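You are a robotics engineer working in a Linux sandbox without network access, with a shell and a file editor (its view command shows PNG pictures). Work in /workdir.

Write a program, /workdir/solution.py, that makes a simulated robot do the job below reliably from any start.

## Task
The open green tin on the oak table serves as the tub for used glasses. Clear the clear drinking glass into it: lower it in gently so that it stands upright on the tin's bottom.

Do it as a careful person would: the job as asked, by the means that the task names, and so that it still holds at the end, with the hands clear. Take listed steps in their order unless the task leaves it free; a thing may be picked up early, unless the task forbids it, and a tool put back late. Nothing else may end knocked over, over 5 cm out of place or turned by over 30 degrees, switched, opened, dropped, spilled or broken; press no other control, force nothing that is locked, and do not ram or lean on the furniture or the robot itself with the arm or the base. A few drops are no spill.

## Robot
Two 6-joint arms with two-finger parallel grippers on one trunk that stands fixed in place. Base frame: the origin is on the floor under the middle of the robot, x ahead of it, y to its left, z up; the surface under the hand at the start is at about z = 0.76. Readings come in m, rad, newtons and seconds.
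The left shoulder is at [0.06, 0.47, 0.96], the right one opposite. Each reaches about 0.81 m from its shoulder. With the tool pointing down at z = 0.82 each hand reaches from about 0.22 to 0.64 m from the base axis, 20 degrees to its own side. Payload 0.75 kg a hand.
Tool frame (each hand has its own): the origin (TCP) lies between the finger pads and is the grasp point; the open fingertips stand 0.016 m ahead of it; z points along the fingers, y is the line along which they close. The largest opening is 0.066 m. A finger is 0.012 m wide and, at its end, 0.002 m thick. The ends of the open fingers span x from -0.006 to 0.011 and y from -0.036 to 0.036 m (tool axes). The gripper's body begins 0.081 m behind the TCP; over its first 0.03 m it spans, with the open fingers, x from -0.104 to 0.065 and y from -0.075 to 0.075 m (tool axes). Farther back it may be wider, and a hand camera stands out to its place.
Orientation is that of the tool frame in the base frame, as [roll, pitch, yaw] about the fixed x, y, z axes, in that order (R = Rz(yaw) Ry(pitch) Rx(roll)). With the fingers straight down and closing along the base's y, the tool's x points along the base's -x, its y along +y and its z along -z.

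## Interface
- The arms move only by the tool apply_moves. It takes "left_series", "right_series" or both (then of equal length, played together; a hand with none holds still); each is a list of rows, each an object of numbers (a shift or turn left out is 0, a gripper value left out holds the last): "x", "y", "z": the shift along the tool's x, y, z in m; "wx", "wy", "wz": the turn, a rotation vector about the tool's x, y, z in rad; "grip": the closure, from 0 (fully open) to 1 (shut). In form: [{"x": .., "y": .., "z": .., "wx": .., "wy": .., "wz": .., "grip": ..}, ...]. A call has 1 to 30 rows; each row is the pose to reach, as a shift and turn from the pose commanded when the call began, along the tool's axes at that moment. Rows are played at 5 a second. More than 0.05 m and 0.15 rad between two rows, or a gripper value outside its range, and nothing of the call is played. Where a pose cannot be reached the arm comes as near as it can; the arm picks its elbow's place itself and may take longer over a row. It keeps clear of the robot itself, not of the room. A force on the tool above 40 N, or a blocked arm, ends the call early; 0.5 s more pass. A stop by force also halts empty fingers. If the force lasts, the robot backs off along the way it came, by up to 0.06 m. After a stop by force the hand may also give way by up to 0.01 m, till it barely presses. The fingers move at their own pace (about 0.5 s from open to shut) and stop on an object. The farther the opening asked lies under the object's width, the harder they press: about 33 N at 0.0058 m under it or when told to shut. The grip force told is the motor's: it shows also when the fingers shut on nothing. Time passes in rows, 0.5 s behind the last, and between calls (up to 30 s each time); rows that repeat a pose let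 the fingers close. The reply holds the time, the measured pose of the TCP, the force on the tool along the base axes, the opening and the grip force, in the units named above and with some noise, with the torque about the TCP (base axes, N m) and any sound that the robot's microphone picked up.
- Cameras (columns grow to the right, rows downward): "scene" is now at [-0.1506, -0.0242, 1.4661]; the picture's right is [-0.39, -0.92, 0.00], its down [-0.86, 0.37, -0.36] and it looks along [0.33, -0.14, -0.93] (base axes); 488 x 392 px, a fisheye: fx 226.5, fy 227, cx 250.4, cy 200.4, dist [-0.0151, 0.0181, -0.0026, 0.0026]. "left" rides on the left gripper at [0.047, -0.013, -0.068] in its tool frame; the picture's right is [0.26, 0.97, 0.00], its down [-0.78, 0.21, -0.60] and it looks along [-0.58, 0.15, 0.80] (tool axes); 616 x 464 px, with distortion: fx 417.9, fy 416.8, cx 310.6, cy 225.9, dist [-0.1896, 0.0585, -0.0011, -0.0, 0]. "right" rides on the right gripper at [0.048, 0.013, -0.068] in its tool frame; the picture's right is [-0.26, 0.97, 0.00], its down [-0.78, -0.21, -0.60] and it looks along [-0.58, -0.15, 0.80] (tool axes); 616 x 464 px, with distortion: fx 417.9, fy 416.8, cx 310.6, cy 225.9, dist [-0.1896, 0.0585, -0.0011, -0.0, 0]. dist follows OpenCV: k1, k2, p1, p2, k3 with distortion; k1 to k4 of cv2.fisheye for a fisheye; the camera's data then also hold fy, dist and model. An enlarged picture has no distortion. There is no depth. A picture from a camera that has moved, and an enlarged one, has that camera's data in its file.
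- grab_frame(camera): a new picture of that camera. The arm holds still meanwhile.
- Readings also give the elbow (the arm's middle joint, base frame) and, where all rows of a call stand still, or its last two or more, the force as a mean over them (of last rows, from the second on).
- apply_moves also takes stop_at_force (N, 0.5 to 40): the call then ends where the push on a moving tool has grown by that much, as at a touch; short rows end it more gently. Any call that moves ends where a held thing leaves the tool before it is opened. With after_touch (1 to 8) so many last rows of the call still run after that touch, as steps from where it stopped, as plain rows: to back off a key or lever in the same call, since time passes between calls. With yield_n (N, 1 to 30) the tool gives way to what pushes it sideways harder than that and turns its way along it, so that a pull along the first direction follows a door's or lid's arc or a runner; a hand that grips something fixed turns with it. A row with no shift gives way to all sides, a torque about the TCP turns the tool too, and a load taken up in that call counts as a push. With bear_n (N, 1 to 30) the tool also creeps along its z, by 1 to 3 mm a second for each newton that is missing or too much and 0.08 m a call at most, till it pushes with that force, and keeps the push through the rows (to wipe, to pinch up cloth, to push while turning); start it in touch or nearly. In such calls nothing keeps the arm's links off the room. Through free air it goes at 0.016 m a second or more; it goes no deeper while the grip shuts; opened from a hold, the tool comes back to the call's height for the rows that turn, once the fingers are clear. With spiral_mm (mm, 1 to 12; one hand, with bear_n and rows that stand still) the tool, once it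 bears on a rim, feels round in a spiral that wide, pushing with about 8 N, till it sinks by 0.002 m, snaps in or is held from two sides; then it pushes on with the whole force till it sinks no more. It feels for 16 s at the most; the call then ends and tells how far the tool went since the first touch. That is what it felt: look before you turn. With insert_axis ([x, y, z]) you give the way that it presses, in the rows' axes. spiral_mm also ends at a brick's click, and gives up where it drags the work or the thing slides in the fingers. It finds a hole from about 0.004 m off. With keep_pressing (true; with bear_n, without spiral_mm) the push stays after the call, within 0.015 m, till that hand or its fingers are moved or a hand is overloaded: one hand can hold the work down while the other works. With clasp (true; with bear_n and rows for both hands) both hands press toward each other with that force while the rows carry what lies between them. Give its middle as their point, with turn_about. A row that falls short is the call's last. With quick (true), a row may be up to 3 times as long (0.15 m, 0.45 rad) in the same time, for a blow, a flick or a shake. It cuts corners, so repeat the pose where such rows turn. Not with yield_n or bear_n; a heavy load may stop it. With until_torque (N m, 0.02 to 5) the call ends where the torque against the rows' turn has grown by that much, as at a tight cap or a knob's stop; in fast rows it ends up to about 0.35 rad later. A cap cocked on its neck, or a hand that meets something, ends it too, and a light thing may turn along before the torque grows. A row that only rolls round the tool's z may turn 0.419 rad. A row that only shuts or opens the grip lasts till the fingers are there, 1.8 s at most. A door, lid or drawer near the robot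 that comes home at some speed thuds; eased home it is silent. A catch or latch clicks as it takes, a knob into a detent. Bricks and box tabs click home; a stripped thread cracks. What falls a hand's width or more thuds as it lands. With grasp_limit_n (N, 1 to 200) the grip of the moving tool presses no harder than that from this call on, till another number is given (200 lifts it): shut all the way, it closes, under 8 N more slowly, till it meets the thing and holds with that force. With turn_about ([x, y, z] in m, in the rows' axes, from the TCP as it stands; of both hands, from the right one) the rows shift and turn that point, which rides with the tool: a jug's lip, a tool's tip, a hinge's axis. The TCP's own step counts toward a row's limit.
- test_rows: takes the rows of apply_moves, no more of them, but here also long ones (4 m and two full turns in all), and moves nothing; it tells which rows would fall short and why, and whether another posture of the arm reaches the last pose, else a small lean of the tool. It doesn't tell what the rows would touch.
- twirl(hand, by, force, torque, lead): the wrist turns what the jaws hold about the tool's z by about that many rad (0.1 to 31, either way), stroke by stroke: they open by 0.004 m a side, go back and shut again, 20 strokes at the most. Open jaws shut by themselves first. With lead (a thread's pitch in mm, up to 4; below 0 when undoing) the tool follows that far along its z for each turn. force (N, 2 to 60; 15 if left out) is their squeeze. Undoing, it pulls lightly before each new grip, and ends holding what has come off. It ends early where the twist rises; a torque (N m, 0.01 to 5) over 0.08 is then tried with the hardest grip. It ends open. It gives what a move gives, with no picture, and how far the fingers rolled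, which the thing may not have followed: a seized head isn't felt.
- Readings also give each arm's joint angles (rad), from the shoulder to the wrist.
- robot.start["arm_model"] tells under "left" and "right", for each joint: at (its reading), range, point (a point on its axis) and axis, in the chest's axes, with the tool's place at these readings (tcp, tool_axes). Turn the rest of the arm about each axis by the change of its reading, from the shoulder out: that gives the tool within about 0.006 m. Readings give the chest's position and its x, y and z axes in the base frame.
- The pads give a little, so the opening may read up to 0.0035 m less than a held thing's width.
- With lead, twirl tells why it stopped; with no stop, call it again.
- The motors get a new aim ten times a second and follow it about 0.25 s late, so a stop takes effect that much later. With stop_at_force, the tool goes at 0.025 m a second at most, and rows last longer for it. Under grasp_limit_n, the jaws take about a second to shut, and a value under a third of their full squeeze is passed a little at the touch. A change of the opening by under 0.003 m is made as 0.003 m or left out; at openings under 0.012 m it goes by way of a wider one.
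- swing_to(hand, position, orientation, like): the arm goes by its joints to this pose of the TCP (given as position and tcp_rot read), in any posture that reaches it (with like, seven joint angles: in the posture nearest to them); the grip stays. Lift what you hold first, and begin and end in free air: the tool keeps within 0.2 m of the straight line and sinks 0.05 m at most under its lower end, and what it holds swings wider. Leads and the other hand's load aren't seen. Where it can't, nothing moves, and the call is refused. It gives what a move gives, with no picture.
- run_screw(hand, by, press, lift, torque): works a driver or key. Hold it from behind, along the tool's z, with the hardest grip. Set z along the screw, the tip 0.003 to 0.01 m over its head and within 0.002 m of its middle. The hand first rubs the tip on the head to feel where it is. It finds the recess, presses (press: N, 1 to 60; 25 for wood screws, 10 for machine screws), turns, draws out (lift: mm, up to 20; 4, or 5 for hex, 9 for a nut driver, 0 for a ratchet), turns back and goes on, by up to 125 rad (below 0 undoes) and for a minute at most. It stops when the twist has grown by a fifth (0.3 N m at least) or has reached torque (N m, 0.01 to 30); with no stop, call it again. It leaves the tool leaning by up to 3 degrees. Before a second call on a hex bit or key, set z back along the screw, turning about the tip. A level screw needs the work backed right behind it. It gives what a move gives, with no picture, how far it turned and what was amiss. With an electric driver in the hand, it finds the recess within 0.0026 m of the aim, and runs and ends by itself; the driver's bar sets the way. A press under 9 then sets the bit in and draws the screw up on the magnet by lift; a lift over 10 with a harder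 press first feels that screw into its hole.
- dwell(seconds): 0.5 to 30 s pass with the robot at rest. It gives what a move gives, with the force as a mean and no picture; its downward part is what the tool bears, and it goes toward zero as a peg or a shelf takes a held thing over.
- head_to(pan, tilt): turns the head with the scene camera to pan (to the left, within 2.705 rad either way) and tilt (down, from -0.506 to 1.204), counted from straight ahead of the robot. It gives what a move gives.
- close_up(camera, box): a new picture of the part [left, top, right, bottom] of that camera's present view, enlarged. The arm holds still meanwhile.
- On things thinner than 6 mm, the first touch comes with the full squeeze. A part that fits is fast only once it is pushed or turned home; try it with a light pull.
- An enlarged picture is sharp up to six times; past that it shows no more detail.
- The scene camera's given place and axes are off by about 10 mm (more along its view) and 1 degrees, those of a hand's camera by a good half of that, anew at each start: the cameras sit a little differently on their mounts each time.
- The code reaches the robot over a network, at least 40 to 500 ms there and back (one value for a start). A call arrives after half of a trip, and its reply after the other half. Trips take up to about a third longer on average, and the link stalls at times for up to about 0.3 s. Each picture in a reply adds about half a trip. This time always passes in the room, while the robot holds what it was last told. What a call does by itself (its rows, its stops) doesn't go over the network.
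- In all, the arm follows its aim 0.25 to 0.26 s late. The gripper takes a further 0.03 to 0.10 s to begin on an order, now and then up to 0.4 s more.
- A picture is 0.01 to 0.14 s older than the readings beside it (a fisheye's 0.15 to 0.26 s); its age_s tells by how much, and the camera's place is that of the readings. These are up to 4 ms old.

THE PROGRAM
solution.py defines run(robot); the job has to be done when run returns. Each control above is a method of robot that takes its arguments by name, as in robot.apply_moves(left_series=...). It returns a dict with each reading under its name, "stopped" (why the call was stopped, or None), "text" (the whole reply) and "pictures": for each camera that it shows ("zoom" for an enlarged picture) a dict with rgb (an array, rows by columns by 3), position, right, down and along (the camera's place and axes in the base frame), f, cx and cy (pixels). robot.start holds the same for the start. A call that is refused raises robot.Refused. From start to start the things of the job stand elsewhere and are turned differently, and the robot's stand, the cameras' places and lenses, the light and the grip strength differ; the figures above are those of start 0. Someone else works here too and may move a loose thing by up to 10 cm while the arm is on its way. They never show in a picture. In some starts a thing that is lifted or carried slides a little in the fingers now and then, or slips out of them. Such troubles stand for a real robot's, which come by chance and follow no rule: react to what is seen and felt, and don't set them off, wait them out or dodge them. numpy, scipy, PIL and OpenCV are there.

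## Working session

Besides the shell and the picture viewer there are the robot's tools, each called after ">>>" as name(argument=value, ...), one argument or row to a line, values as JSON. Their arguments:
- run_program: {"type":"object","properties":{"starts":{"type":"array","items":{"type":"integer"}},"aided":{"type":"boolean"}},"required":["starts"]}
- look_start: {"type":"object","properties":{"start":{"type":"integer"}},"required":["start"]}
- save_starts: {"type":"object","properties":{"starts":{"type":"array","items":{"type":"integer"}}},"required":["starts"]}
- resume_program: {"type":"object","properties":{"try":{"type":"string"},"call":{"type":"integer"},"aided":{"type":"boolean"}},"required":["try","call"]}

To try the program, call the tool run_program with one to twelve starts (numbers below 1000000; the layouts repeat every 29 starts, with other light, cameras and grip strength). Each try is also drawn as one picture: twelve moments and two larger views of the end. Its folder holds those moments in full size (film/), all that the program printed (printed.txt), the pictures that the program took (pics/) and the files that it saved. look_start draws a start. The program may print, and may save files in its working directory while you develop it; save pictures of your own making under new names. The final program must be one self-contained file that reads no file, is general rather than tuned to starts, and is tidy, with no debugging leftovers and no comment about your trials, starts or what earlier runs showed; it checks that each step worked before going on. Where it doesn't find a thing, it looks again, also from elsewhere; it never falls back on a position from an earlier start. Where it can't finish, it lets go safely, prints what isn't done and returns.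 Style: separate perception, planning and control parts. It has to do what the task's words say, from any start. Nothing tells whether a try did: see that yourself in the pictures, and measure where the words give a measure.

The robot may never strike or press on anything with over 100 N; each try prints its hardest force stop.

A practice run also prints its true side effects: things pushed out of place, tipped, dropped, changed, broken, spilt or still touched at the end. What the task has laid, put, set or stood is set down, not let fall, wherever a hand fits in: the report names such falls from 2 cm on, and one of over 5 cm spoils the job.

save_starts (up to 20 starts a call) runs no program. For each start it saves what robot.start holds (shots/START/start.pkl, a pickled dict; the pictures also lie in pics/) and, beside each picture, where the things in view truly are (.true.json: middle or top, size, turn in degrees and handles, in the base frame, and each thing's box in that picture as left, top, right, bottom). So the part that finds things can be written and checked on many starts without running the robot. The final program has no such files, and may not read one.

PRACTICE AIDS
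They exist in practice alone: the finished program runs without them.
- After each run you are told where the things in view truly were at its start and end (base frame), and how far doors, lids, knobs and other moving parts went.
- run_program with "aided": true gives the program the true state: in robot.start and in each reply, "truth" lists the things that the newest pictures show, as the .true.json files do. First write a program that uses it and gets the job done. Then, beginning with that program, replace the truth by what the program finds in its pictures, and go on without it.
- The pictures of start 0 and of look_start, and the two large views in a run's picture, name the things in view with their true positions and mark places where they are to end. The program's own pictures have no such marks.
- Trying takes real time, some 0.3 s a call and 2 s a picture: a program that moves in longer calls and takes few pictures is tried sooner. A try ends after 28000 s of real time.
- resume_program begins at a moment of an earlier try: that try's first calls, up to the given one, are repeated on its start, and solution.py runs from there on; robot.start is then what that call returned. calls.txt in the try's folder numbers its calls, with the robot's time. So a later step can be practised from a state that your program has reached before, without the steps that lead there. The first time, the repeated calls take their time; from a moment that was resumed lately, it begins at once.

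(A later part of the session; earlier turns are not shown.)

View /workdir/view/a.png

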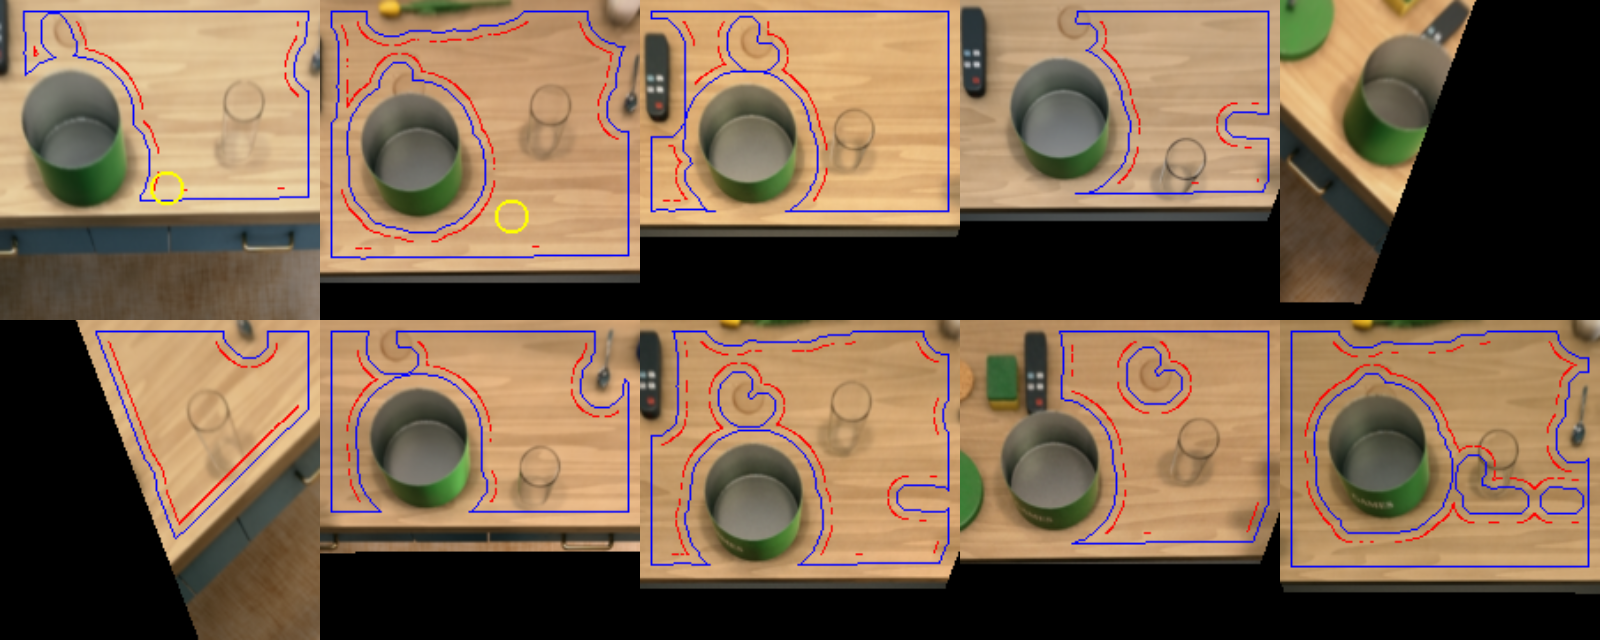

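```bash
cd /workdir; ls; wc -l src/*.py; cat build.sh; cat src/a_head.py src/b_perception.py
```

```text
__pycache__
build.sh
exp_main.py
kin.py
lib_exp.py
mont.py
off1.py
off2.py
pics
rect.py
runs
sheet.py
shots
sol.py
solution.py
src
start0
tab.py
tips0.py
tips1.py
tips2.py
tips3.py
view
   63 src/a_head.py
  270 src/b_perception.py
  198 src/c_planning.py
  381 src/d_control.py
   57 src/z_debug.py
  969 total
#!/bin/bash
cat src/a_head.py src/b_perception.py src/c_planning.py src/d_control.py > solution.py
cp solution.py sol.py
[ "$1" = dev ] && cat src/z_debug.py >> solution.py
python3 -m py_compile solution.py && echo built
"""Stand the clear drinking glass upright in the open green tin.

The glass is wider than the jaws, so it is pinched by its wall, one finger
inside and one outside. The scene camera finds glass, tin and free table; the
hand cameras, calibrated on their own fingertips, give the exact places. Where
no arm has a good hold at both ends, the glass is first set down on the table
where the other arm can take it.
"""
from dataclasses import dataclass, replace

import cv2
import numpy as np
from scipy import ndimage
from scipy.optimize import least_squares
from scipy.spatial.transform import Rotation

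# The things (m).
TABLE_Z = 0.76
GLASS_HEIGHT = 0.092
GLASS_RADIUS = 0.040
RIM_RADIUS = 0.038          # to the middle of the wall, which shows as a dark ring
TIN_HEIGHT = 0.085
TIN_RADIUS = 0.098
TIN_FLOOR = 0.004

# The robot (m).
SHOULDERS = {"left": np.array([0.06, 0.47, 0.96]), "right": np.array([0.06, -0.47, 0.96])}
UPPER_ARM, FOREARM, HAND_LENGTH = 0.306, 0.300, 0.200
FULL_OPENING = 0.066
PAD_X = 0.0025              # the pads' middle, along the tool's x
TIP_Z = 0.0165              # the fingertips, along the tool's z

UP = np.array([0.0, 0.0, 1.0])


def unit(vector):
    return vector / np.linalg.norm(vector, axis=-1, keepdims=True)


def level(vector):
    """The horizontal part of a vector."""
    return np.asarray(vector) * [1.0, 1.0, 0.0]


def apart(a, b):
    """The horizontal distance between points."""
    return np.linalg.norm(level(np.asarray(a) - b), axis=-1)


def at_height(point, z):
    return level(point) + z * UP


def bearing(angle):
    """Horizontal unit vectors at these angles from the base's x."""
    return np.stack([np.cos(angle), np.sin(angle), np.zeros_like(angle)], axis=-1)


def turn_between(a, b):
    """The smallest rotation that takes the unit vector a to b."""
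    return Rotation.align_vectors([b], [a])[0].as_matrix()


# ---------------------------------------------------------------- perception

class View:
    """A picture with its camera; shift corrects the camera's given place."""

    def __init__(self, picture, shift=0.0):
        self.data = picture
        self.position = np.asarray(picture["position"], float) + shift
        self.axes = np.array([picture["right"], picture["down"], picture["along"]], float)
        self.rgb = cv2.GaussianBlur(np.asarray(picture["rgb"], np.float32), (0, 0), 0.6)
        total = self.rgb.sum(axis=2) + 24.0
        red, green, blue = np.moveaxis(self.rgb, 2, 0) / total
        self.brightness = np.log(total)
        self.greenness = green - np.maximum(red, blue)
        self.yellowness = (red + green) / 2 - blue
        self.redness = red - green

    def project(self, points):
        """The pixels (column, row) of points; far outside for those out of sight."""
        x, y, z = np.moveaxis((points - self.position) @ self.axes.T, -1, 0)
        model, k = self.data.get("model"), self.data.get("dist")
        off_axis = np.hypot(x, y) + 1e-9
        angle = np.arctan2(off_axis, z)
        if model == "fisheye":
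            scale = angle * np.polyval([k[3], k[2], k[1], k[0], 1.0], angle ** 2) / off_axis
            a, b = x * scale, y * scale
            hidden = angle > 1.5
        else:
            a, b = x / np.maximum(z, 1e-6), y / np.maximum(z, 1e-6)
            hidden = angle > 1.35
            if model is not None:
                r2 = a * a + b * b
                scale = np.polyval([k[4], k[1], k[0], 1.0], r2)
                a, b = (a * scale + 2 * k[2] * a * b + k[3] * (r2 + 2 * a * a),
                        b * scale + 2 * k[3] * a * b + k[2] * (r2 + 2 * b * b))
                hidden = angle > 1.0
        pixels = np.stack([self.data["cx"] + self.data["f"] * a,
                           self.data["cy"] + self.data.get("fy", self.data["f"]) * b], axis=-1)
        return np.where(hidden[..., None], -1e4, pixels)

    @staticmethod
    def sample(image, pixels):
        """The image's values at the pixels; NaN outside."""
        return ndimage.map_coordinates(image, [pixels[..., 1], pixels[..., 0]], order=1, cval=np.nan)

    def pixels_per_metre(self, point):
        step = 0.001 * unit(np.cross(point - self.position, UP))
        return np.linalg.norm(self.project(point + step) - self.project(point)) / 0.001

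    def rectify(self, image, grid):
        """The image as seen on a level grid of points."""
        cell = np.linalg.norm(grid[1, 0] - grid[0, 0])
        blur = 0.4 * cell * self.pixels_per_metre(grid[len(grid) // 2, grid.shape[1] // 2])
        if blur > 0.5:
            image = cv2.GaussianBlur(image, (0, 0), min(blur, 3.0))
        return self.sample(image, self.project(grid))


@dataclass
class Circle:
    centre: np.ndarray
    normal: np.ndarray
    support: float          # the share of the circle that the picture confirms


def level_grid(centre, half, cell):
    steps = np.arange(-half, half + cell / 2, cell)
    x, y = np.meshgrid(steps, steps, indexing="ij")
    return np.dstack([x, y, np.zeros_like(x)]) + centre


def peaks(score, spacing, count):
    """The indices of the highest local maxima of a map."""
    found = np.argwhere((score == ndimage.maximum_filter(score, spacing)) & (score > 0))
    return [tuple(index) for index in found[np.argsort(-score[tuple(found.T)])[:count]]]


def dark_line(view, pixels, step, scale):
    """Along each profile, how much darker a rim-wide band is than both its sides."""
    band = 0.0026 * scale / step
    profile = ndimage.gaussian_filter1d(view.sample(view.brightness, pixels), max(0.3 * band, 0.5), axis=1)
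    side = int(round(band + 1.2 / step))
    padded = np.pad(profile, ((0, 0), (side, side)), constant_values=np.nan)
    return (np.minimum(padded[:, :-2 * side], padded[:, 2 * side:]) - profile) / 0.09


def grey_to_colour(view, pixels, step, scale):
    """Along each profile, the step from the tin's grey inside to its paint or the oak."""
    profile = view.sample(view.yellowness, pixels)
    return ndimage.gaussian_filter1d(profile, 1.2 / step, axis=1, order=1) * (3.0 / step) / 0.03


def fit_circle(view, detector, centre, radius, windows, tilt_sigma):
    """Fit a nearly level circle of known radius to where the detector exceeds 1."""
    spokes = bearing(np.linspace(0, 2 * np.pi, 90, endpoint=False))
    tangents = np.cross(UP, spokes)
    prior = np.array([0.05, 0.05, 0.03, tilt_sigma, tilt_sigma])
    step = 0.5

    def outline(change, turned=0.0):
        tilt = Rotation.from_rotvec([change[3], change[4], 0.0])
        return view.project(centre + change[:3] + radius * tilt.apply(spokes + turned * tangents))

    change = np.zeros(5)
    for window in windows:
        pixels = outline(change)
        along = outline(change, 0.01) - pixels
        outward = np.stack([along[:, 1], -along[:, 0]], axis=1)
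        outward /= np.linalg.norm(outward, axis=1, keepdims=True) + 1e-9
        outward *= np.sign(np.median(np.sum(outward * (pixels - view.project(centre + change[:3])), axis=1)))
        scale = np.clip(view.pixels_per_metre(centre + change[:3]), 100.0, 8000.0)
        width = max(window * scale, 1.5)
        offsets = np.arange(-1, 1, step / (width + 0.006 * scale + 6)) * (width + 0.006 * scale + 6)
        response = np.nan_to_num(detector(view, pixels[:, None] + offsets[:, None] * outward[:, None], step, scale))
        response[:, np.abs(offsets) > width] = 0.0
        is_peak = (response == ndimage.maximum_filter1d(response, 3, axis=1)) & (response > 1.0)
        is_peak &= np.abs(offsets) < width - step
        merit = is_peak * np.sqrt(np.abs(response)) * (1.0 - 0.5 * (offsets / width) ** 2)
        seen = is_peak.any(axis=1)
        if seen.sum() < 15:
            return None
        marks = pixels + offsets[merit.argmax(axis=1), None] * outward

        def misses(change):
            return np.sum((outline(change) - marks) * outward, axis=1)[seen]

        def residuals(change):
            spread = max(0.2 * width, 0.5)
            miss = misses(change) / spread
            return np.r_[np.sign(miss) * np.sqrt(np.log1p(miss ** 2)), change / prior]

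        change = least_squares(residuals, change, x_scale=prior).x
    support = np.sum(np.abs(misses(change)) < max(0.0008 * scale, 1.0)) / len(spokes)
    normal = Rotation.from_rotvec([change[3], change[4], 0.0]).apply(UP)
    return Circle(centre + change[:3], normal, support)


def ring_candidates(view, around, half, count):
    """Places at the height of 'around' where a dark ring of the rim's size may lie."""
    cell, side = 0.002, 2.4
    grid = level_grid(around, half + 1.3 * RIM_RADIUS, cell)
    flat = view.rectify(view.brightness, grid).astype(np.float32)
    radii = RIM_RADIUS / cell * np.arange(0.84, 1.2, 0.05)
    votes = np.zeros((len(radii),) + flat.shape, np.float32)

    def shifted(image, by, fill):
        matrix = np.float32([[1, 0, by[1]], [0, 1, by[0]]])
        return cv2.warpAffine(image, matrix, image.shape[::-1], borderValue=fill)

    for way in bearing(np.linspace(0, np.pi, 18, endpoint=False)):
        ridge = np.minimum(shifted(flat, side * way, np.nan), shifted(flat, -side * way, np.nan)) - flat
        ridge = cv2.dilate(np.clip(np.nan_to_num(ridge) - 0.02, 0.0, 0.12), np.ones((3, 3)))
        ridge -= cv2.blur(ridge, (15, 15))
        for vote, radius in zip(votes, radii):
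            vote += shifted(ridge, radius * way, 0.0) + shifted(ridge, -radius * way, 0.0)
    places = []
    for index in peaks(votes.max(axis=0), 15, count):
        size = radii[votes[(slice(None),) + index].argmax()] * cell / RIM_RADIUS
        places.append(view.position + (grid[index] - view.position) / size)
    return places


def find_rims(view, around, half, tilt_sigma):
    """The dark rings near 'around' that may be the rim of the upright glass, best first."""
    rims = [fit_circle(view, dark_line, place, RIM_RADIUS, (0.007, 0.005, 0.003, 0.002), tilt_sigma)
            for place in ring_candidates(view, around, half, 4)]
    return sorted((rim for rim in rims if rim and rim.support > 0.5), key=lambda rim: -rim.support)


def tin_candidates(view, around, half, cell):
    """Places where a green wall stands below a grey opening of the tin's size."""
    grid = level_grid(around, half, cell)
    green = np.clip((view.greenness - 0.03) / 0.03, 0.0, 1.0)
    grey = (1.0 - green) * np.clip((0.085 - view.yellowness) / 0.03, 0.0, 1.0)
    toward = level(view.position - grid)
    facing = np.arctan2(toward[..., 1], toward[..., 0])

    def share(image, angles, radii, depths):
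        return np.mean([np.nan_to_num(view.sample(image, view.project(grid + r * bearing(facing + a) - d * UP)))
                        for a in angles for r in radii for d in depths], axis=0)

    all_round = np.linspace(0, 2 * np.pi, 10, endpoint=False)
    wall = share(green, np.linspace(-0.9, 0.9, 7), [TIN_RADIUS], TIN_HEIGHT * np.array([0.2, 0.5, 0.8]))
    opening = share(grey, all_round, TIN_RADIUS * np.array([0.5, 0.9]), [0.0])
    beyond = share(grey, all_round, [1.15 * TIN_RADIUS], [0.0])
    score = np.sqrt(wall) * opening * (1.0 - 0.5 * beyond)
    return [grid[index] for index in peaks(score, int(0.1 / cell), 2) if score[index] > 0.2]


def fit_tin(view, place, tilt_sigma):
    """The tin's rim, starting from a place within about 2 cm of it."""
    rim = fit_circle(view, grey_to_colour, place, TIN_RADIUS, (0.025, 0.015, 0.008, 0.004, 0.003), tilt_sigma)
    return rim if rim and rim.support > 0.4 else None


def finger_outline():
    """Points on the open fingers' outline in the tool frame, and their edges' directions."""
    far, near = (np.array([PAD_X + x, FULL_OPENING / 2, TIP_Z]) for x in (-0.005, 0.005))
    back = near + [0.0, 0.001, 0.0]
    corners = [(far + 0.025 * np.array([-0.17, 0.0, -1.0]), far), (far, near),
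               (back, back + 0.017 * np.array([0.247, 0.30, -1.0]))]
    shares = np.linspace(0.1, 0.9, 8)[:, None]
    points = np.vstack([a + shares * (b - a) for a, b in corners])
    edges = np.repeat([unit(b - a) for a, b in corners], len(shares), axis=0)
    return np.vstack([points, points * [1, -1, 1]]), np.vstack([edges, -edges * [1, -1, 1]])


def camera_offset(view, pose):
    """Where a hand camera truly sits against its given place (tool axes), from its open fingers.

    Returns the offset and how clearly the fingers showed (0 to 1).
    """
    points, edges = finger_outline()
    points = pose.position + points @ pose.rotation.T
    along = view.project(points + 0.001 * edges @ pose.rotation.T) - view.project(points)
    outward = unit(np.stack([along[:, 1], -along[:, 0]], axis=1))
    offset = np.zeros(3)
    for cell, reach, margin in ((0.0015, 12, 5.0), (0.0004, 5, 1.5)):
        steps = np.arange(-reach, reach + 1) * cell
        trials = offset + np.stack(np.meshgrid(steps, steps, 1.6 * steps), axis=-1).reshape(-1, 3) @ view.axes
        pixels = view.project(points - trials[:, None])
        inside, outside = (view.sample(view.brightness, pixels + way * margin * outward) for way in (-1, 1))
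        contrast = np.clip(np.nan_to_num(outside - inside) / 0.8, 0.0, 1.0).mean(axis=1)
        offset = trials[contrast >= 0.99 * contrast.max()].mean(axis=0)
    return pose.rotation.T @ offset, contrast.max()


def straighten(circle, pose):
    """Correct a level circle seen by a hand for that hand's unread tilt.

    Returns the circle's centre, and the rotation from true to read orientations.
    """
    misread = turn_between(UP, circle.normal)
    return pose.position + misread.T @ (circle.centre - pose.position), misread


@dataclass
class TableMap:
    points: np.ndarray      # a level grid on the table top
    clearance: np.ndarray   # each point's distance to the nearest edge or thing

    def at(self, places):
        cell = self.points[1, 0, 0] - self.points[0, 0, 0]
        index = (places - self.points[0, 0])[..., :2] / cell
        return ndimage.map_coordinates(self.clearance, np.moveaxis(index, -1, 0), order=1)


def map_table(view, around, glass):
    """The bare stretch of table top on which the glass stands."""
    cell = 0.004
    grid = level_grid(at_height(around, TABLE_Z), 0.36, cell)
    light, yellow, red = (view.rectify(image, grid) for image in (view.brightness, view.yellowness, view.redness))
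    with np.errstate(invalid="ignore"):
        oak = (apart(grid, glass) < 0.13) & (yellow > 0.04) & (red > 0.01)
        if not oak.any():
            return TableMap(grid, np.zeros(oak.shape))
        bare = ((np.abs(yellow - np.median(yellow[oak])) < 0.055) & (np.abs(red - np.median(red[oak])) < 0.035)
                & (light > np.median(light[oak]) - 0.7) & (np.hypot(*np.gradient(light)) < 0.075))
    for height in np.linspace(0.0, GLASS_HEIGHT, 8):
        sight = at_height(glass, TABLE_Z + height) - view.position
        behind = view.position + sight * (TABLE_Z - view.position[2]) / sight[2]
        bare |= apart(grid, behind) < GLASS_RADIUS * (1.0 + 0.5 * height / GLASS_HEIGHT)
    specks, count = ndimage.label(~bare, np.ones((3, 3)))
    bare |= (np.bincount(specks.ravel(), minlength=count + 1) < 12)[specks]
    clearance = ndimage.distance_transform_edt(np.pad(bare, 1))[1:-1, 1:-1] * cell - cell / 2
    parts, _ = ndimage.label(clearance > 0.025)
    own = parts.flat[apart(grid, glass).argmin()]
    return TableMap(grid, np.where((parts == own) & (own > 0), clearance, 0.0))
```

```bash
cd /workdir; cat src/c_planning.py src/z_debug.py
```

```text
# ------------------------------------------------------------------ planning

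MAX_STRETCH = 0.589         # shoulder to wrist; beyond it the joints' friction trips the force stop
EASY_STRETCH = 0.56
LEANS = np.radians(np.arange(0.0, 57.6, 2.5))
WALL_ROLL = np.radians(5.0)     # the wall's taper, and the droop of the hanging glass
TIN_LIFT = TIN_HEIGHT + 0.028   # how high the glass is carried over the tin's rim
TABLE_LIFT = 0.04               # and over bare table
RIM_Z = TABLE_Z + GLASS_HEIGHT


@dataclass
class Pose:
    position: np.ndarray
    rotation: np.ndarray

    def shifted(self, by):
        return Pose(self.position + by, self.rotation)

    @property
    def wrist(self):
        return self.position - HAND_LENGTH * self.rotation[:, 2]


def tool_rotation(heading, lean, roll=0.0):
    """Fingers down, their tips leaning toward the heading, closing across it."""
    ahead = bearing(heading)
    z = np.sin(lean) * ahead - np.cos(lean) * UP
    y = np.cross(UP, ahead)
    return Rotation.from_rotvec(roll * ahead).as_matrix() @ np.column_stack([np.cross(y, z), y, z])


def heading_to(hand, point):
    offset = point - SHOULDERS[hand]
    return np.arctan2(offset[1], offset[0])


def stretch(hand, pose):
    return np.linalg.norm(pose.wrist - SHOULDERS[hand])


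def stretch_cost(distance):
    cost = 0.3 * (np.maximum(distance - EASY_STRETCH, 0.0) / (MAX_STRETCH - EASY_STRETCH)) ** 2
    return cost + 200.0 * np.maximum(distance - MAX_STRETCH, 0.0)


def wrist_bend(hand, pose):
    """The sine of the angle by which the tool points below the forearm; the wrist flips at 0."""
    span = pose.wrist - SHOULDERS[hand]
    length = np.linalg.norm(span)
    cosine = (FOREARM ** 2 + length ** 2 - UPPER_ARM ** 2) / (2 * FOREARM * length)
    slope = np.arcsin(span[2] / length) - np.arccos(np.clip(cosine, -1.0, 1.0))
    return pose.rotation[:, 2] @ (np.sin(slope) * unit(level(span)) - np.cos(slope) * UP)


def within_reach(hand, pose):
    """The pose, drawn toward the shoulder as far as the arm needs."""
    span = pose.wrist - SHOULDERS[hand]
    excess = np.linalg.norm(level(span)) - np.sqrt(max(MAX_STRETCH ** 2 - span[2] ** 2, 0.01))
    return pose.shifted(-max(excess, 0.0) * unit(level(span)))


def rest_pose(hand, inward):
    """Drawn in and raised, with the arm turned toward the robot's middle by that angle."""
    heading = -inward * np.sign(SHOULDERS[hand][1])
    return Pose(SHOULDERS[hand] + 0.22 * bearing(heading) + 0.14 * UP, tool_rotation(heading, 0.0))


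def looking_pose(hand, point, distance, least_lean):
    """A pose from which the hand's camera sees the point between the fingertips."""
    camera = np.array([0.047, -0.013 * np.sign(SHOULDERS[hand][1]), -0.068])
    target = camera + distance * unit(np.array([0.012, 0.0, TIP_Z]) - camera)
    for lean in np.linspace(least_lean, np.radians(40.0), 9):
        rotation = tool_rotation(heading_to(hand, point), lean)
        pose = Pose(point - rotation @ target, rotation)
        if stretch(hand, pose) < EASY_STRETCH:
            break
    return within_reach(hand, pose)


@dataclass
class Hold:
    """A pinch of the glass's wall, on its left (side 1) or right (-1) as seen along the heading.

    Leaning the hand in the plane of the wall adds reach, but the finger then meets the rim
    sooner, so the pinch is shallower.
    """
    hand: str
    lean: float
    side: int = 1

    def by_lean(self, degrees, values):
        return np.interp(np.degrees(self.lean), degrees, values)

    @property
    def depth(self):
        return self.by_lean([0, 20, 30, 40, 50, 60], [0.026, 0.022, 0.016, 0.010, 0.005, 0.001])

    @property
    def tin_setback(self):
        """How far short of the tin's middle the glass goes, to keep the camera off the tin's rim."""
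        return self.by_lean([20, 40], [0.0, 0.02])

    def pose(self, rim, heading):
        """The tool's pose when it pinches the glass whose rim has its middle at 'rim'."""
        ahead = bearing(heading)
        rotation = tool_rotation(heading, self.lean, -self.side * WALL_ROLL)
        pinch = (rim + self.side * self.by_lean([0, 50], [0.0365, 0.0345]) * np.cross(UP, ahead)
                 + self.by_lean([0, 20], [0.0015, 0.007]) * ahead - self.depth * UP)
        return Pose(pinch - PAD_X * rotation[:, 0], rotation)

    def pose_in_tin(self, tin, heading):
        place = tin - self.tin_setback * bearing(heading) - 0.005 * self.side * np.cross(UP, bearing(heading))
        return self.pose(at_height(place, RIM_Z + TIN_FLOOR), heading)

    def approach(self, heading):
        """From the pinch to where the fingertips stand clear above the rim."""
        rise = self.depth + TIP_Z * np.cos(self.lean) + 0.022
        return rise * UP - self.by_lean([0, 50], [0.018, 0.035]) * bearing(heading)

    def reach_cost(self, places, lift, setback=0.0):
        """The strain of holding the glass over these places, at the best heading."""
        shoulder = SHOULDERS[self.hand]
        pose = self.pose(np.array([setback, 0.0, RIM_Z + lift]) * [-1, 1, 1], 0.0)
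        across = np.maximum(apart(places, shoulder) - np.linalg.norm(level(pose.wrist)), 0.0)
        return stretch_cost(np.hypot(across, pose.wrist[2] - shoulder[2]))

    def best_heading(self, place, tin, into_tin):
        """The cost and heading that suit the arm best at a place and keep the hand off the tin."""
        options = []
        for turn in np.radians(np.arange(-90.0, 90.1, 3.0)):
            heading = heading_to(self.hand, place) + turn
            pose = self.pose_in_tin(tin, heading) if into_tin else self.pose(at_height(place, RIM_Z), heading)
            raised = pose.shifted((TIN_LIFT if into_tin else 0.015) * UP)
            cost = stretch_cost(stretch(self.hand, raised)) + 0.05 * turn ** 2
            cost += 10.0 * max(0.3 - wrist_bend(self.hand, pose), 0.0)
            if not into_tin:
                low_parts = [[PAD_X, self.side * (FULL_OPENING / 2 + 0.01), 0.0]]
                if self.lean > np.radians(33.0):
                    low_parts.append([0.058, 0.0, -0.072])
                room = apart(pose.position + np.array(low_parts) @ pose.rotation.T, tin).min() - TIN_RADIUS
                cost += 60.0 * max(0.03 - room, 0.0)
            options.append((cost, heading))
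        return min(options)


@dataclass
class Leg:
    """One carry of the glass: into the tin, or to a spot on the table for another hold."""
    hold: Hold
    spot: np.ndarray        # None for the tin
    last_hand: str          # the hand that will reach into the tin


def lean_cost(hold):
    return 1.0 + (hold.lean / np.radians(35.0)) ** 3


def relay_spots(table, glass, tin):
    """Free spots on the table that the glass can reach at a low height, and a cost for tight ones."""
    spots, room = table.points[::2, ::2].reshape(-1, 3), table.clearance[::2, ::2].ravel()
    free = (room > 0.048) & (apart(spots, tin) > TIN_RADIUS + GLASS_RADIUS + 0.03)
    spots, room = spots[free], room[free]
    for share in np.linspace(0.2, 0.9, 8):
        on_way = glass + share * level(spots - glass)
        clear = (table.at(on_way) > 0.04) | (apart(on_way, glass) < 0.04)
        spots, room = spots[clear], room[clear]
    return spots, 0.6 * (np.maximum(0.11 - room, 0.0) / 0.06) ** 2 + 0.3 * apart(spots, glass)


def plan_leg(glass, tin, table):
    """The first leg of the easiest way into the tin; None if no way is within reach."""
    holds = [Hold(hand, lean) for hand in SHOULDERS for lean in LEANS]
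    picking = np.array([lean_cost(hold) + hold.reach_cost(glass, 0.015) for hold in holds])
    placing = np.array([hold.reach_cost(tin, TIN_LIFT, hold.tin_setback) for hold in holds])
    direct = picking + placing
    cost, hold, spot, last = direct.min(), holds[direct.argmin()], None, holds[direct.argmin()]

    spots, tightness = relay_spots(table, glass, tin)
    if len(spots):
        at_spot = np.array([hold.reach_cost(spots, 0.015) for hold in holds])
        first = picking[:, None] + at_spot
        second = (np.array([lean_cost(hold) for hold in holds]) + placing)[:, None] + at_spot
        total = first.min(axis=0) + second.min(axis=0) + tightness
        best = total.argmin()
        if total[best] < cost:
            cost, spot = total[best], spots[best]
            hold, last = holds[first[:, best].argmin()], holds[second[:, best].argmin()]

    def side_cost(side):
        option = replace(hold, side=side)
        end = option.best_heading(tin if spot is None else spot, tin, spot is None)
        seen_better = side == -np.sign(SHOULDERS[hold.hand][1])
        return option.best_heading(glass, tin, False)[0] + end[0] - 0.1 * seen_better

    return Leg(replace(hold, side=min((1, -1), key=side_cost)), spot, last.hand) if cost < 16.0 else None




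# ======== development logging (not part of the solution) ========
import pickle as _pk, builtins as _b, traceback as _tb
np.set_printoptions(precision=3,suppress=True,linewidth=200)
_f=open('out.txt','w'); _LOG=[]; _T={}; _J={}
def print(*a): _f.write(' '.join(map(str,a))+'\n'); _f.flush()
_call=Link.call
def _logged(self,name,**k):
    r=_call(self,name,**k)
    tr={t['name']:t for t in r.get('truth',[])}
    if r.get('pictures'):
        _T.update(tr); _J['seen']='tumbler' in tr
        _LOG.append(dict(name=name,args=k,pics={c:{a:b for a,b in p.items() if a!='rgb'} for c,p in r['pictures'].items()},truth=tr,st={a:b for a,b in self.readings.items() if a not in('pictures','truth','text')},tag=_J.get('tag'),shift=_J['job'].head.shift.copy()))
    if r.get('stopped'): print('  STOPPED',name,r['stopped'][:150])
    for l in r['text'].split('\n'):
        if not l.startswith(('left_','right_','chest','head pan','time_s','taken','left joints','right joints','stops so','stopped in')) and 'times;' not in l: print('  NOTE',l[:200])
    if 'time_s' in r:
        for h in SHOULDERS: _J['fmax']=max(_J.get('fmax',0),np.linalg.norm(r[h+'_contact_force']))
    return r
Link.call=_logged
def _true(n,dz): return np.array(_T[n]['centre'])+dz*UP if n in _T else np.full(3,np.nan)
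def _mm(v): return None if v is None else np.round(np.asarray(v)*1000).astype(int) if np.all(np.isfinite(v)) else '?'
def _rep(arm,tag):
    if _J['aided']: arm.link.picture(arm.hand)
    g=_T.get('tumbler',{}); p=arm.true_pose
    print(f" {tag} t{arm.link.readings['time_s']} gap {arm.reading('finger_gap')} Fz {arm.reading('contact_force')[2]} tcp",_mm(p.position),'str %.3f'%stretch(arm.hand,p),*(('| glass',_mm(g['centre']),'tilt',g['tilt'],'foot',g['foot_top_z'][0],'intool',_mm(p.rotation.T@(np.array(g['centre'])-p.position))) if g else ()))
def _wrap(cls,name,before=None,after=None):
    f=getattr(cls,name)
    def g(self,*a,**k):
        _J['tag']=name
        if before: before(self,*a)
        r=f(self,*a,**k)
        if after: after(self,r,*a)
        return r
    setattr(cls,name,g)
_wrap(Job,'survey',after=lambda s,r:print('survey t',s.head.link.readings['time_s'],'glass',_mm(s.glass),'err',_mm(s.glass-_true('tumbler',.046)),'tin',_mm(s.tin),'err',_mm(s.tin-_true('games tin',.043)),'tilt',_T.get('tumbler',{}).get('tilt')))
_wrap(Job,'plan',after=lambda s,r:print('plan',r.hold.hand,round(np.degrees(r.hold.lean),1),r.hold.side,_mm(r.spot),r.last_hand))
_wrap(Job,'align_head',after=lambda s,r,a:print('align shift',_mm(s.head.shift),'tin err',_mm(s.tin-_true('games tin',.043))))
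_wrap(Arm,'locate',after=lambda s,r,c,z:print('  locate',_mm(r),'err',None if r is None else _mm(r-(_true('tumbler',.046) if z==RIM_Z else _true('games tin',.043))),'skew',np.degrees(Rotation.from_matrix(s.skew).as_rotvec()).round(1),'off',_mm(s.camera_offset),round(float(s.fingers_seen),2)))
_wrap(Head,'tin_near',after=lambda s,r,p:print('  tin_near err',None if r is None else _mm(r-_true('games tin',.043))) if r is None or _J['job'].pickup else None)
_wrap(Arm,'set_opening',before=lambda s,*a:_rep(s,'preclose') if a[-1]==0 else None,after=lambda s,r,*a:_rep(s,'closed') if a[-1]==0 else None)
_wrap(Job,'lift',after=lambda s,r,h,z:_rep(s.arms[h.hand],'lifted'))
_wrap(Arm,'lower_to_touch',before=lambda s,g:_rep(s,'over'),after=lambda s,r,g:_rep(s,'touch left %.4f'%r))
_wrap(Job,'release',after=lambda s,r,a,w:_rep(a,'released'))
_wrap(Job,'let_go',before=lambda s:(s.head.link.picture('scene'),print('  truth',_T.get('tumbler'))) if _J['aided'] else None)
_init=Job.__init__
def _i(self,robot): _J['job']=self; _init(self,robot)
Job.__init__=_i
_run=run
def run(robot):
    _J['aided']='truth' in robot.start
    try: _run(robot)
    except Exception: print(_tb.format_exc()); raise
    finally:
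        print('fmax %.0f'%_J.get('fmax',0),'END',_T.get('tumbler',{}).get('centre'),_T.get('tumbler',{}).get('tilt'),_T.get('games tin',{}).get('centre'))
        _pk.dump(_LOG,open('log.pkl','wb'))
```

```bash
cd /workdir; cat src/d_control.py
```

```text
# ------------------------------------------------------------------- control

class Setback(Exception):
    """A step did not work out; the job goes on from a fresh look."""


class Link:
    """The robot's calls, and its newest readings."""

    def __init__(self, robot):
        self.robot = robot
        self.readings = robot.start

    def call(self, name, **arguments):
        try:
            reply = getattr(self.robot, name)(**arguments)
        except self.robot.Refused as refusal:
            raise Setback(f"{name} was refused: {refusal}") from refusal
        if "time_s" in reply:
            self.readings = reply
        return reply

    def picture(self, camera):
        return self.call("grab_frame", camera=camera)["pictures"][camera]


class Arm:
    """One arm. Its joints are soft, so every move is reckoned from the measured pose."""

    def __init__(self, link, hand):
        self.link, self.hand = link, hand
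        self.skew = np.eye(3)               # the read orientation, in the true tool axes
        self.camera_offset = np.zeros(3)
        self.fingers_seen = 0.35            # how clearly they showed for that offset

    def reading(self, name):
        return self.link.readings[f"{self.hand}_{name}"]

    @property
    def pose(self):
        return Pose(np.array(self.reading("position")),
                    Rotation.from_euler("xyz", self.reading("tcp_rot")).as_matrix())

    @property
    def true_pose(self):
        return Pose(self.pose.position, self.pose.rotation @ self.skew.T)

    @property
    def pinching(self):
        return 0.001 < self.reading("finger_gap") < 0.016 and self.reading("grip_force") > 5.0

    def play(self, rows):
        return self.link.call("apply_moves", **{f"{self.hand}_series": rows})["stopped"]

    def set_opening(self, *openings):
        self.play([{"grip": 1.0 - opening / FULL_OPENING} for opening in openings])

    def error(self, goal):
        """The shift and turn that are missing to the goal, in the tool's axes."""
        now = self.pose
        turn = Rotation.from_matrix(now.rotation.T @ goal.rotation @ self.skew).as_rotvec()
        return now.rotation.T @ (goal.position - now.position), turn

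    def step(self, goal, speed):
        """One eased, straight move; returns why it was stopped, if it was."""
        shift, turn = self.error(goal)
        count = int(np.clip(np.ceil(1.5 * max(np.linalg.norm(shift) / (0.2 * speed),
                                              np.linalg.norm(turn) / 0.12)), 1, 30))
        shares = np.arange(1, count + 1) / count
        names = ("x", "y", "z", "wx", "wy", "wz")
        return self.play([dict(zip(names, map(float, np.r_[shift, turn] * share)))
                          for share in shares ** 2 * (3 - 2 * shares)])

    def move(self, goal, speed=0.2, tolerance=0.012):
        """Move, and make up for what the joints lag, till the tool is at the goal."""
        laden, stops = self.pinching, 0
        for _ in range(4):
            stopped = self.step(goal, speed)
            if laden and not self.pinching:
                raise Setback("the glass slipped out of the fingers")
            shift, turn = self.error(goal)
            if np.linalg.norm(shift) < tolerance and np.linalg.norm(turn) < 0.015 + 3.0 * tolerance:
                return
            stops += bool(stopped)
            if stops > 1:
                raise Setback(f"the {self.hand} arm was stopped: {stopped}")
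        if np.linalg.norm(shift) > tolerance + 0.006:
            raise Setback(f"the {self.hand} arm does not get to its goal")

    def rise_to(self, z):
        if self.pose.position[2] < z - 0.015:
            now = self.true_pose
            self.move(within_reach(self.hand, Pose(at_height(now.position, z), now.rotation)), 0.12, 0.015)

    def lower_to_touch(self, goal):
        """Lower the glass in steps till the tool stops following; returns the height left to the goal."""
        lag = None
        for _ in range(50):
            before = self.pose.position[2]
            left = before - goal.position[2]
            if left < -0.015:
                break
            drop = float(np.clip(left - 0.016, 0.003, 0.022 if lag is None else 0.012))
            self.step(Pose(at_height(goal.position, before - drop), goal.rotation), 0.04)
            if not self.pinching:
                raise Setback("the glass slipped out of the fingers")
            sunk = before - self.pose.position[2]
            if lag is not None:
                lag = max(lag + drop - sunk, 0.0) if sunk < 0.7 * drop else 0.0
                if lag > 0.0045 + 0.25 * (drop - 0.003):
                    break
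            elif sunk > 0.4 * drop or self.reading("contact_force")[2] > 3.0:
                lag = 0.0
        return self.pose.position[2] - goal.position[2]

    def view(self):
        """A picture from the hand's camera, whose place is calibrated on the open fingers."""
        picture = self.link.picture(self.hand)
        if self.reading("finger_gap") > FULL_OPENING - 0.001:
            offset, clarity = camera_offset(View(picture), self.pose)
            if clarity > self.fingers_seen:
                self.camera_offset, self.fingers_seen = offset, clarity
        return View(picture, self.pose.rotation @ self.camera_offset)

    def locate(self, circles, z):
        """The middle of the first circle that lies level at about that height, else None.

        The circle also tells how the hand truly leans.
        """
        for circle in filter(None, circles):
            centre, misread = straighten(circle, self.pose)
            if abs(centre[2] - z) < 0.025 and circle.normal[2] > np.cos(np.radians(12.0)):
                self.skew = self.pose.rotation.T @ misread @ self.pose.rotation
                return centre
        return None


class Head:
    """The scene camera; shift brings what it sees in line with what the hands see."""

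    def __init__(self, link):
        self.link = link
        self.shift = np.zeros(3)
        self.picture = link.readings["pictures"]["scene"]

    def turn(self, pan, tilt):
        self.link.call("head_to", pan=float(pan), tilt=float(tilt))
        self.picture = self.link.picture("scene")

    def face(self, point):
        sight = point - self.picture["position"]
        self.turn(np.arctan2(sight[1], sight[0]), np.arctan2(-sight[2], np.linalg.norm(level(sight))))

    def close_up(self, point, half):
        """An enlarged view of the surroundings of a point, or None if that is out of sight."""
        wide = View(self.picture, self.shift)
        size = np.array(wide.rgb.shape[1::-1])
        middle = wide.project(point)
        if np.any(middle < 20) or np.any(middle > size - 20):
            return None
        reach = np.clip(half * wide.pixels_per_metre(point), 38, 120)
        box = np.r_[np.maximum(middle - reach, 0), np.minimum(middle + reach, size - 1)]
        reply = self.link.call("close_up", camera="scene", box=[int(edge) for edge in box])
        return View(reply["pictures"]["zoom"], self.shift)

    def tin_near(self, place):
        view = self.close_up(place, 0.22)
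        for candidate in tin_candidates(view, place, 0.14, 0.007) if view else []:
            rim = fit_tin(view, candidate, 0.015)
            if rim and abs(rim.centre[2] - place[2]) < 0.06:
                return rim.centre
        return None

    def find_tin(self, pans):
        for pan in pans:
            self.turn(pan, 0.8)
            middle = np.array([0.3, 0.0, TABLE_Z + TIN_HEIGHT])
            for candidate in tin_candidates(View(self.picture, self.shift), middle, 1.1, 0.016):
                self.face(candidate)
                tin = self.tin_near(candidate)
                if tin is not None:
                    self.shift[2] += middle[2] - tin[2]
                    return at_height(tin, middle[2])
        return None

    def glass_near(self, place, half):
        view = self.close_up(place, half + 0.06)
        for rim in find_rims(view, place, half + 0.04, 0.015) if view else []:
            if rim.support > 0.55 and abs(rim.centre[2] - RIM_Z) < 0.035:
                sight = rim.centre - view.position
                return view.position + sight * (RIM_Z - view.position[2]) / sight[2]
        return None

    def find_glass(self, tin, likely):
        """Search where it is likely to be, then all within the arms' reach, outward from the tin."""
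        tiles = level_grid(at_height(tin, RIM_Z) + [0.0, 0.15, 0.0], 1.5, 0.3).reshape(-1, 3)
        reach = np.min([apart(tiles, shoulder) for shoulder in SHOULDERS.values()], axis=0)
        tiles = sorted(tiles[(reach < 0.95) & (tiles[:, 0] > 0.0)], key=lambda tile: apart(tile, tin))
        for tile in ([] if likely is None else [at_height(likely, RIM_Z)]) + tiles:
            glass = self.glass_near(tile, 0.18)
            if glass is not None:
                return glass
        return None


class Job:
    ROUNDS = 8
    TRAVEL_Z = 0.99

    def __init__(self, robot):
        link = Link(robot)
        self.arms = {hand: Arm(link, hand) for hand in SHOULDERS}
        self.head = Head(link)
        self.tin = self.glass = None
        self.aligned_to = None      # the hand by which the scene camera was last aligned
        self.pickup = None          # the pose in which the held glass was taken

    def do(self):
        """Work in rounds, each from a fresh look. Returns what is not done, or None."""
        trouble = None
        for rounds_left in range(self.ROUNDS, -1, -1):
            try:
                self.survey()
                if apart(self.glass, self.tin) < TIN_RADIUS - 0.02:
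                    return None
                if rounds_left:
                    self.carry_once()
            except Setback as setback:
                trouble = str(setback)
                print(f"Setback: {trouble}.")
                self.let_go()
        return trouble or "the glass is still outside the tin"

    def rest(self, inward=0.0):
        for hand, arm in self.arms.items():
            goal = rest_pose(hand, inward)
            if np.linalg.norm(arm.pose.position - goal.position) > 0.04:
                arm.rise_to(self.TRAVEL_Z)
                arm.move(goal, 0.3, 0.03)
            if arm.reading("finger_gap") < FULL_OPENING - 0.002:
                arm.set_opening(FULL_OPENING)

    def survey(self):
        """Find tin and glass with the scene camera, moving head and arms where they are hidden."""
        for inward, pans in ((0.0, (0.0,)), (1.3, (0.0, 0.8, -0.8)), (-0.5, (0.0, 0.8, -0.8))):
            self.rest(inward)
            tin = None if self.tin is None else self.head.tin_near(self.tin)
            if tin is None:
                tin, self.aligned_to = self.head.find_tin(pans), None
            self.tin = tin
            glass = None if tin is None else self.head.find_glass(tin, self.glass)
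            if glass is not None:
                self.glass = glass
                return
        raise Setback("the tin is not to be seen" if self.tin is None else "no upright glass is to be seen")

    def plan(self):
        middle = at_height((self.glass + self.tin) / 2, TABLE_Z)
        view = self.head.close_up(middle, 0.38) or View(self.head.picture, self.head.shift)
        leg = plan_leg(self.glass, self.tin, map_table(view, middle, self.glass))
        if leg is None:
            raise Setback("the glass or the tin is out of the arms' reach")
        return leg

    def carry_once(self):
        leg = self.plan()
        if self.aligned_to != leg.last_hand:
            self.align_head(self.arms[leg.last_hand])
            self.survey()
            leg = self.plan()
        self.pick(leg.hold)
        if leg.spot is None:
            self.put_in_tin(leg.hold)
        else:
            self.put_on_table(leg.hold, leg.spot)

    def align_head(self, arm):
        """See the tin with a hand and with the scene camera at once, and remove the difference."""
        arm.move(looking_pose(arm.hand, self.tin, 0.34, np.radians(20.0)), 0.25, 0.02)
        view = arm.view()
        rims = (fit_tin(view, place, 0.08) for place in tin_candidates(view, self.tin, 0.16, 0.007))
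        by_hand = arm.locate(rims, self.tin[2])
        by_head = self.head.tin_near(self.tin)
        if by_hand is None or by_head is None or apart(by_hand, by_head) > 0.09:
            raise Setback("the hand and the scene camera do not see the tin alike")
        self.head.shift += level(by_hand - by_head)
        self.tin, self.aligned_to = by_head + level(by_hand - by_head), arm.hand

    def see_rim(self, arm, expected, half):
        rim = arm.locate(find_rims(arm.view(), expected, half, 0.08), RIM_Z)
        if rim is None or apart(rim, expected) > 0.045:
            raise Setback("the glass is no longer where it was seen")
        return rim + 0.001 * UP

    def pick(self, hold):
        arm = self.arms[hold.hand]
        arm.move(looking_pose(hold.hand, self.glass, 0.23, max(hold.lean - 0.4, 0.0)), 0.25, 0.02)
        rim = self.see_rim(arm, self.glass, 0.12)
        heading = hold.best_heading(rim, self.tin, False)[1]
        for _ in range(3):
            above = within_reach(hold.hand, hold.pose(rim, heading).shifted(hold.approach(heading)))
            arm.move(above, 0.12, 0.004)
            before, rim = rim, self.see_rim(arm, rim, 0.06)
            if np.linalg.norm(rim - before) < 0.008:
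                break
        pinch = hold.pose(rim, heading)
        arm.move(pinch.shifted(0.4 * hold.approach(heading)), 0.06, 0.004)
        arm.move(pinch, 0.04, 0.0025)
        arm.set_opening(0.03, 0.016, 0.0)
        if not arm.pinching:
            raise Setback("the fingers missed the glass's wall")
        self.glass, self.pickup = rim, (pinch, hold.approach(heading))

    def lift(self, hold, height):
        arm, pinch = self.arms[hold.hand], self.pickup[0]
        for share in (0.03 / height, 1.0) if height > 0.06 else (1.0,):
            arm.move(within_reach(hold.hand, pinch.shifted(share * height * UP)), 0.08, 0.008)

    def put_on_table(self, hold, spot):
        arm = self.arms[hold.hand]
        heading = hold.best_heading(spot, self.tin, False)[1]
        goal = hold.pose(at_height(spot, self.glass[2]), heading)
        self.lift(hold, TABLE_LIFT)
        arm.move(within_reach(hold.hand, goal.shifted(TABLE_LIFT * UP)), 0.1, 0.006)
        self.set_down(arm, goal, hold.approach(heading))
        self.glass = spot

    def put_in_tin(self, hold):
        arm = self.arms[hold.hand]
        self.lift(hold, TIN_LIFT)
        seen = self.head.tin_near(self.tin)
        for _ in range(3):
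            if seen is None:
                break
            self.tin = seen
            cost, heading = hold.best_heading(self.tin, self.tin, True)
            if cost > 3.0:
                raise Setback("the tin is now out of this hold's reach")
            goal = hold.pose_in_tin(self.tin, heading).shifted((self.glass[2] - RIM_Z) * UP)
            arm.move(within_reach(hold.hand, goal.shifted((TIN_LIFT - TIN_FLOOR) * UP)), 0.12, 0.006)
            seen = self.head.tin_near(self.tin)
            if seen is not None and apart(seen, self.tin) < 0.015:
                self.set_down(arm, goal, hold.approach(heading))
                self.glass = self.tin
                return
        raise Setback("the tin is not to be seen where it was")

    def set_down(self, arm, goal, way_out):
        """Lower the glass till it stands, open, and draw the fingers out of it."""
        if arm.lower_to_touch(goal) > 0.025:
            raise Setback("the glass met something on its way down")
        self.release(arm, way_out)

    def release(self, arm, way_out):
        arm.set_opening(0.014, 0.042)
        self.pickup = None
        arm.move(within_reach(arm.hand, arm.true_pose.shifted(way_out + 0.01 * UP)), 0.06, 0.012)

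    def let_go(self):
        """Stand a glass that is still held back where it was taken, and free the fingers."""
        for arm in self.arms.values():
            try:
                if arm.pinching and self.pickup:
                    pinch, way_out = self.pickup
                    if apart(arm.pose.position, pinch.position) > 0.03:
                        high = pinch.shifted(TIN_LIFT * UP)
                        arm.rise_to(high.position[2])
                        arm.move(within_reach(arm.hand, high), 0.1, 0.008)
                    self.set_down(arm, pinch, way_out)
                elif arm.reading("finger_gap") < 0.03:
                    arm.set_opening(0.042)
            except Setback as setback:
                print(f"While letting go: {setback}.")


def run(robot):
    undone = Job(robot).do()
    if undone:
        print(f"Not done: the glass does not stand in the tin ({undone}).")
    else:
        print("Done: the glass stands upright in the tin.")
```

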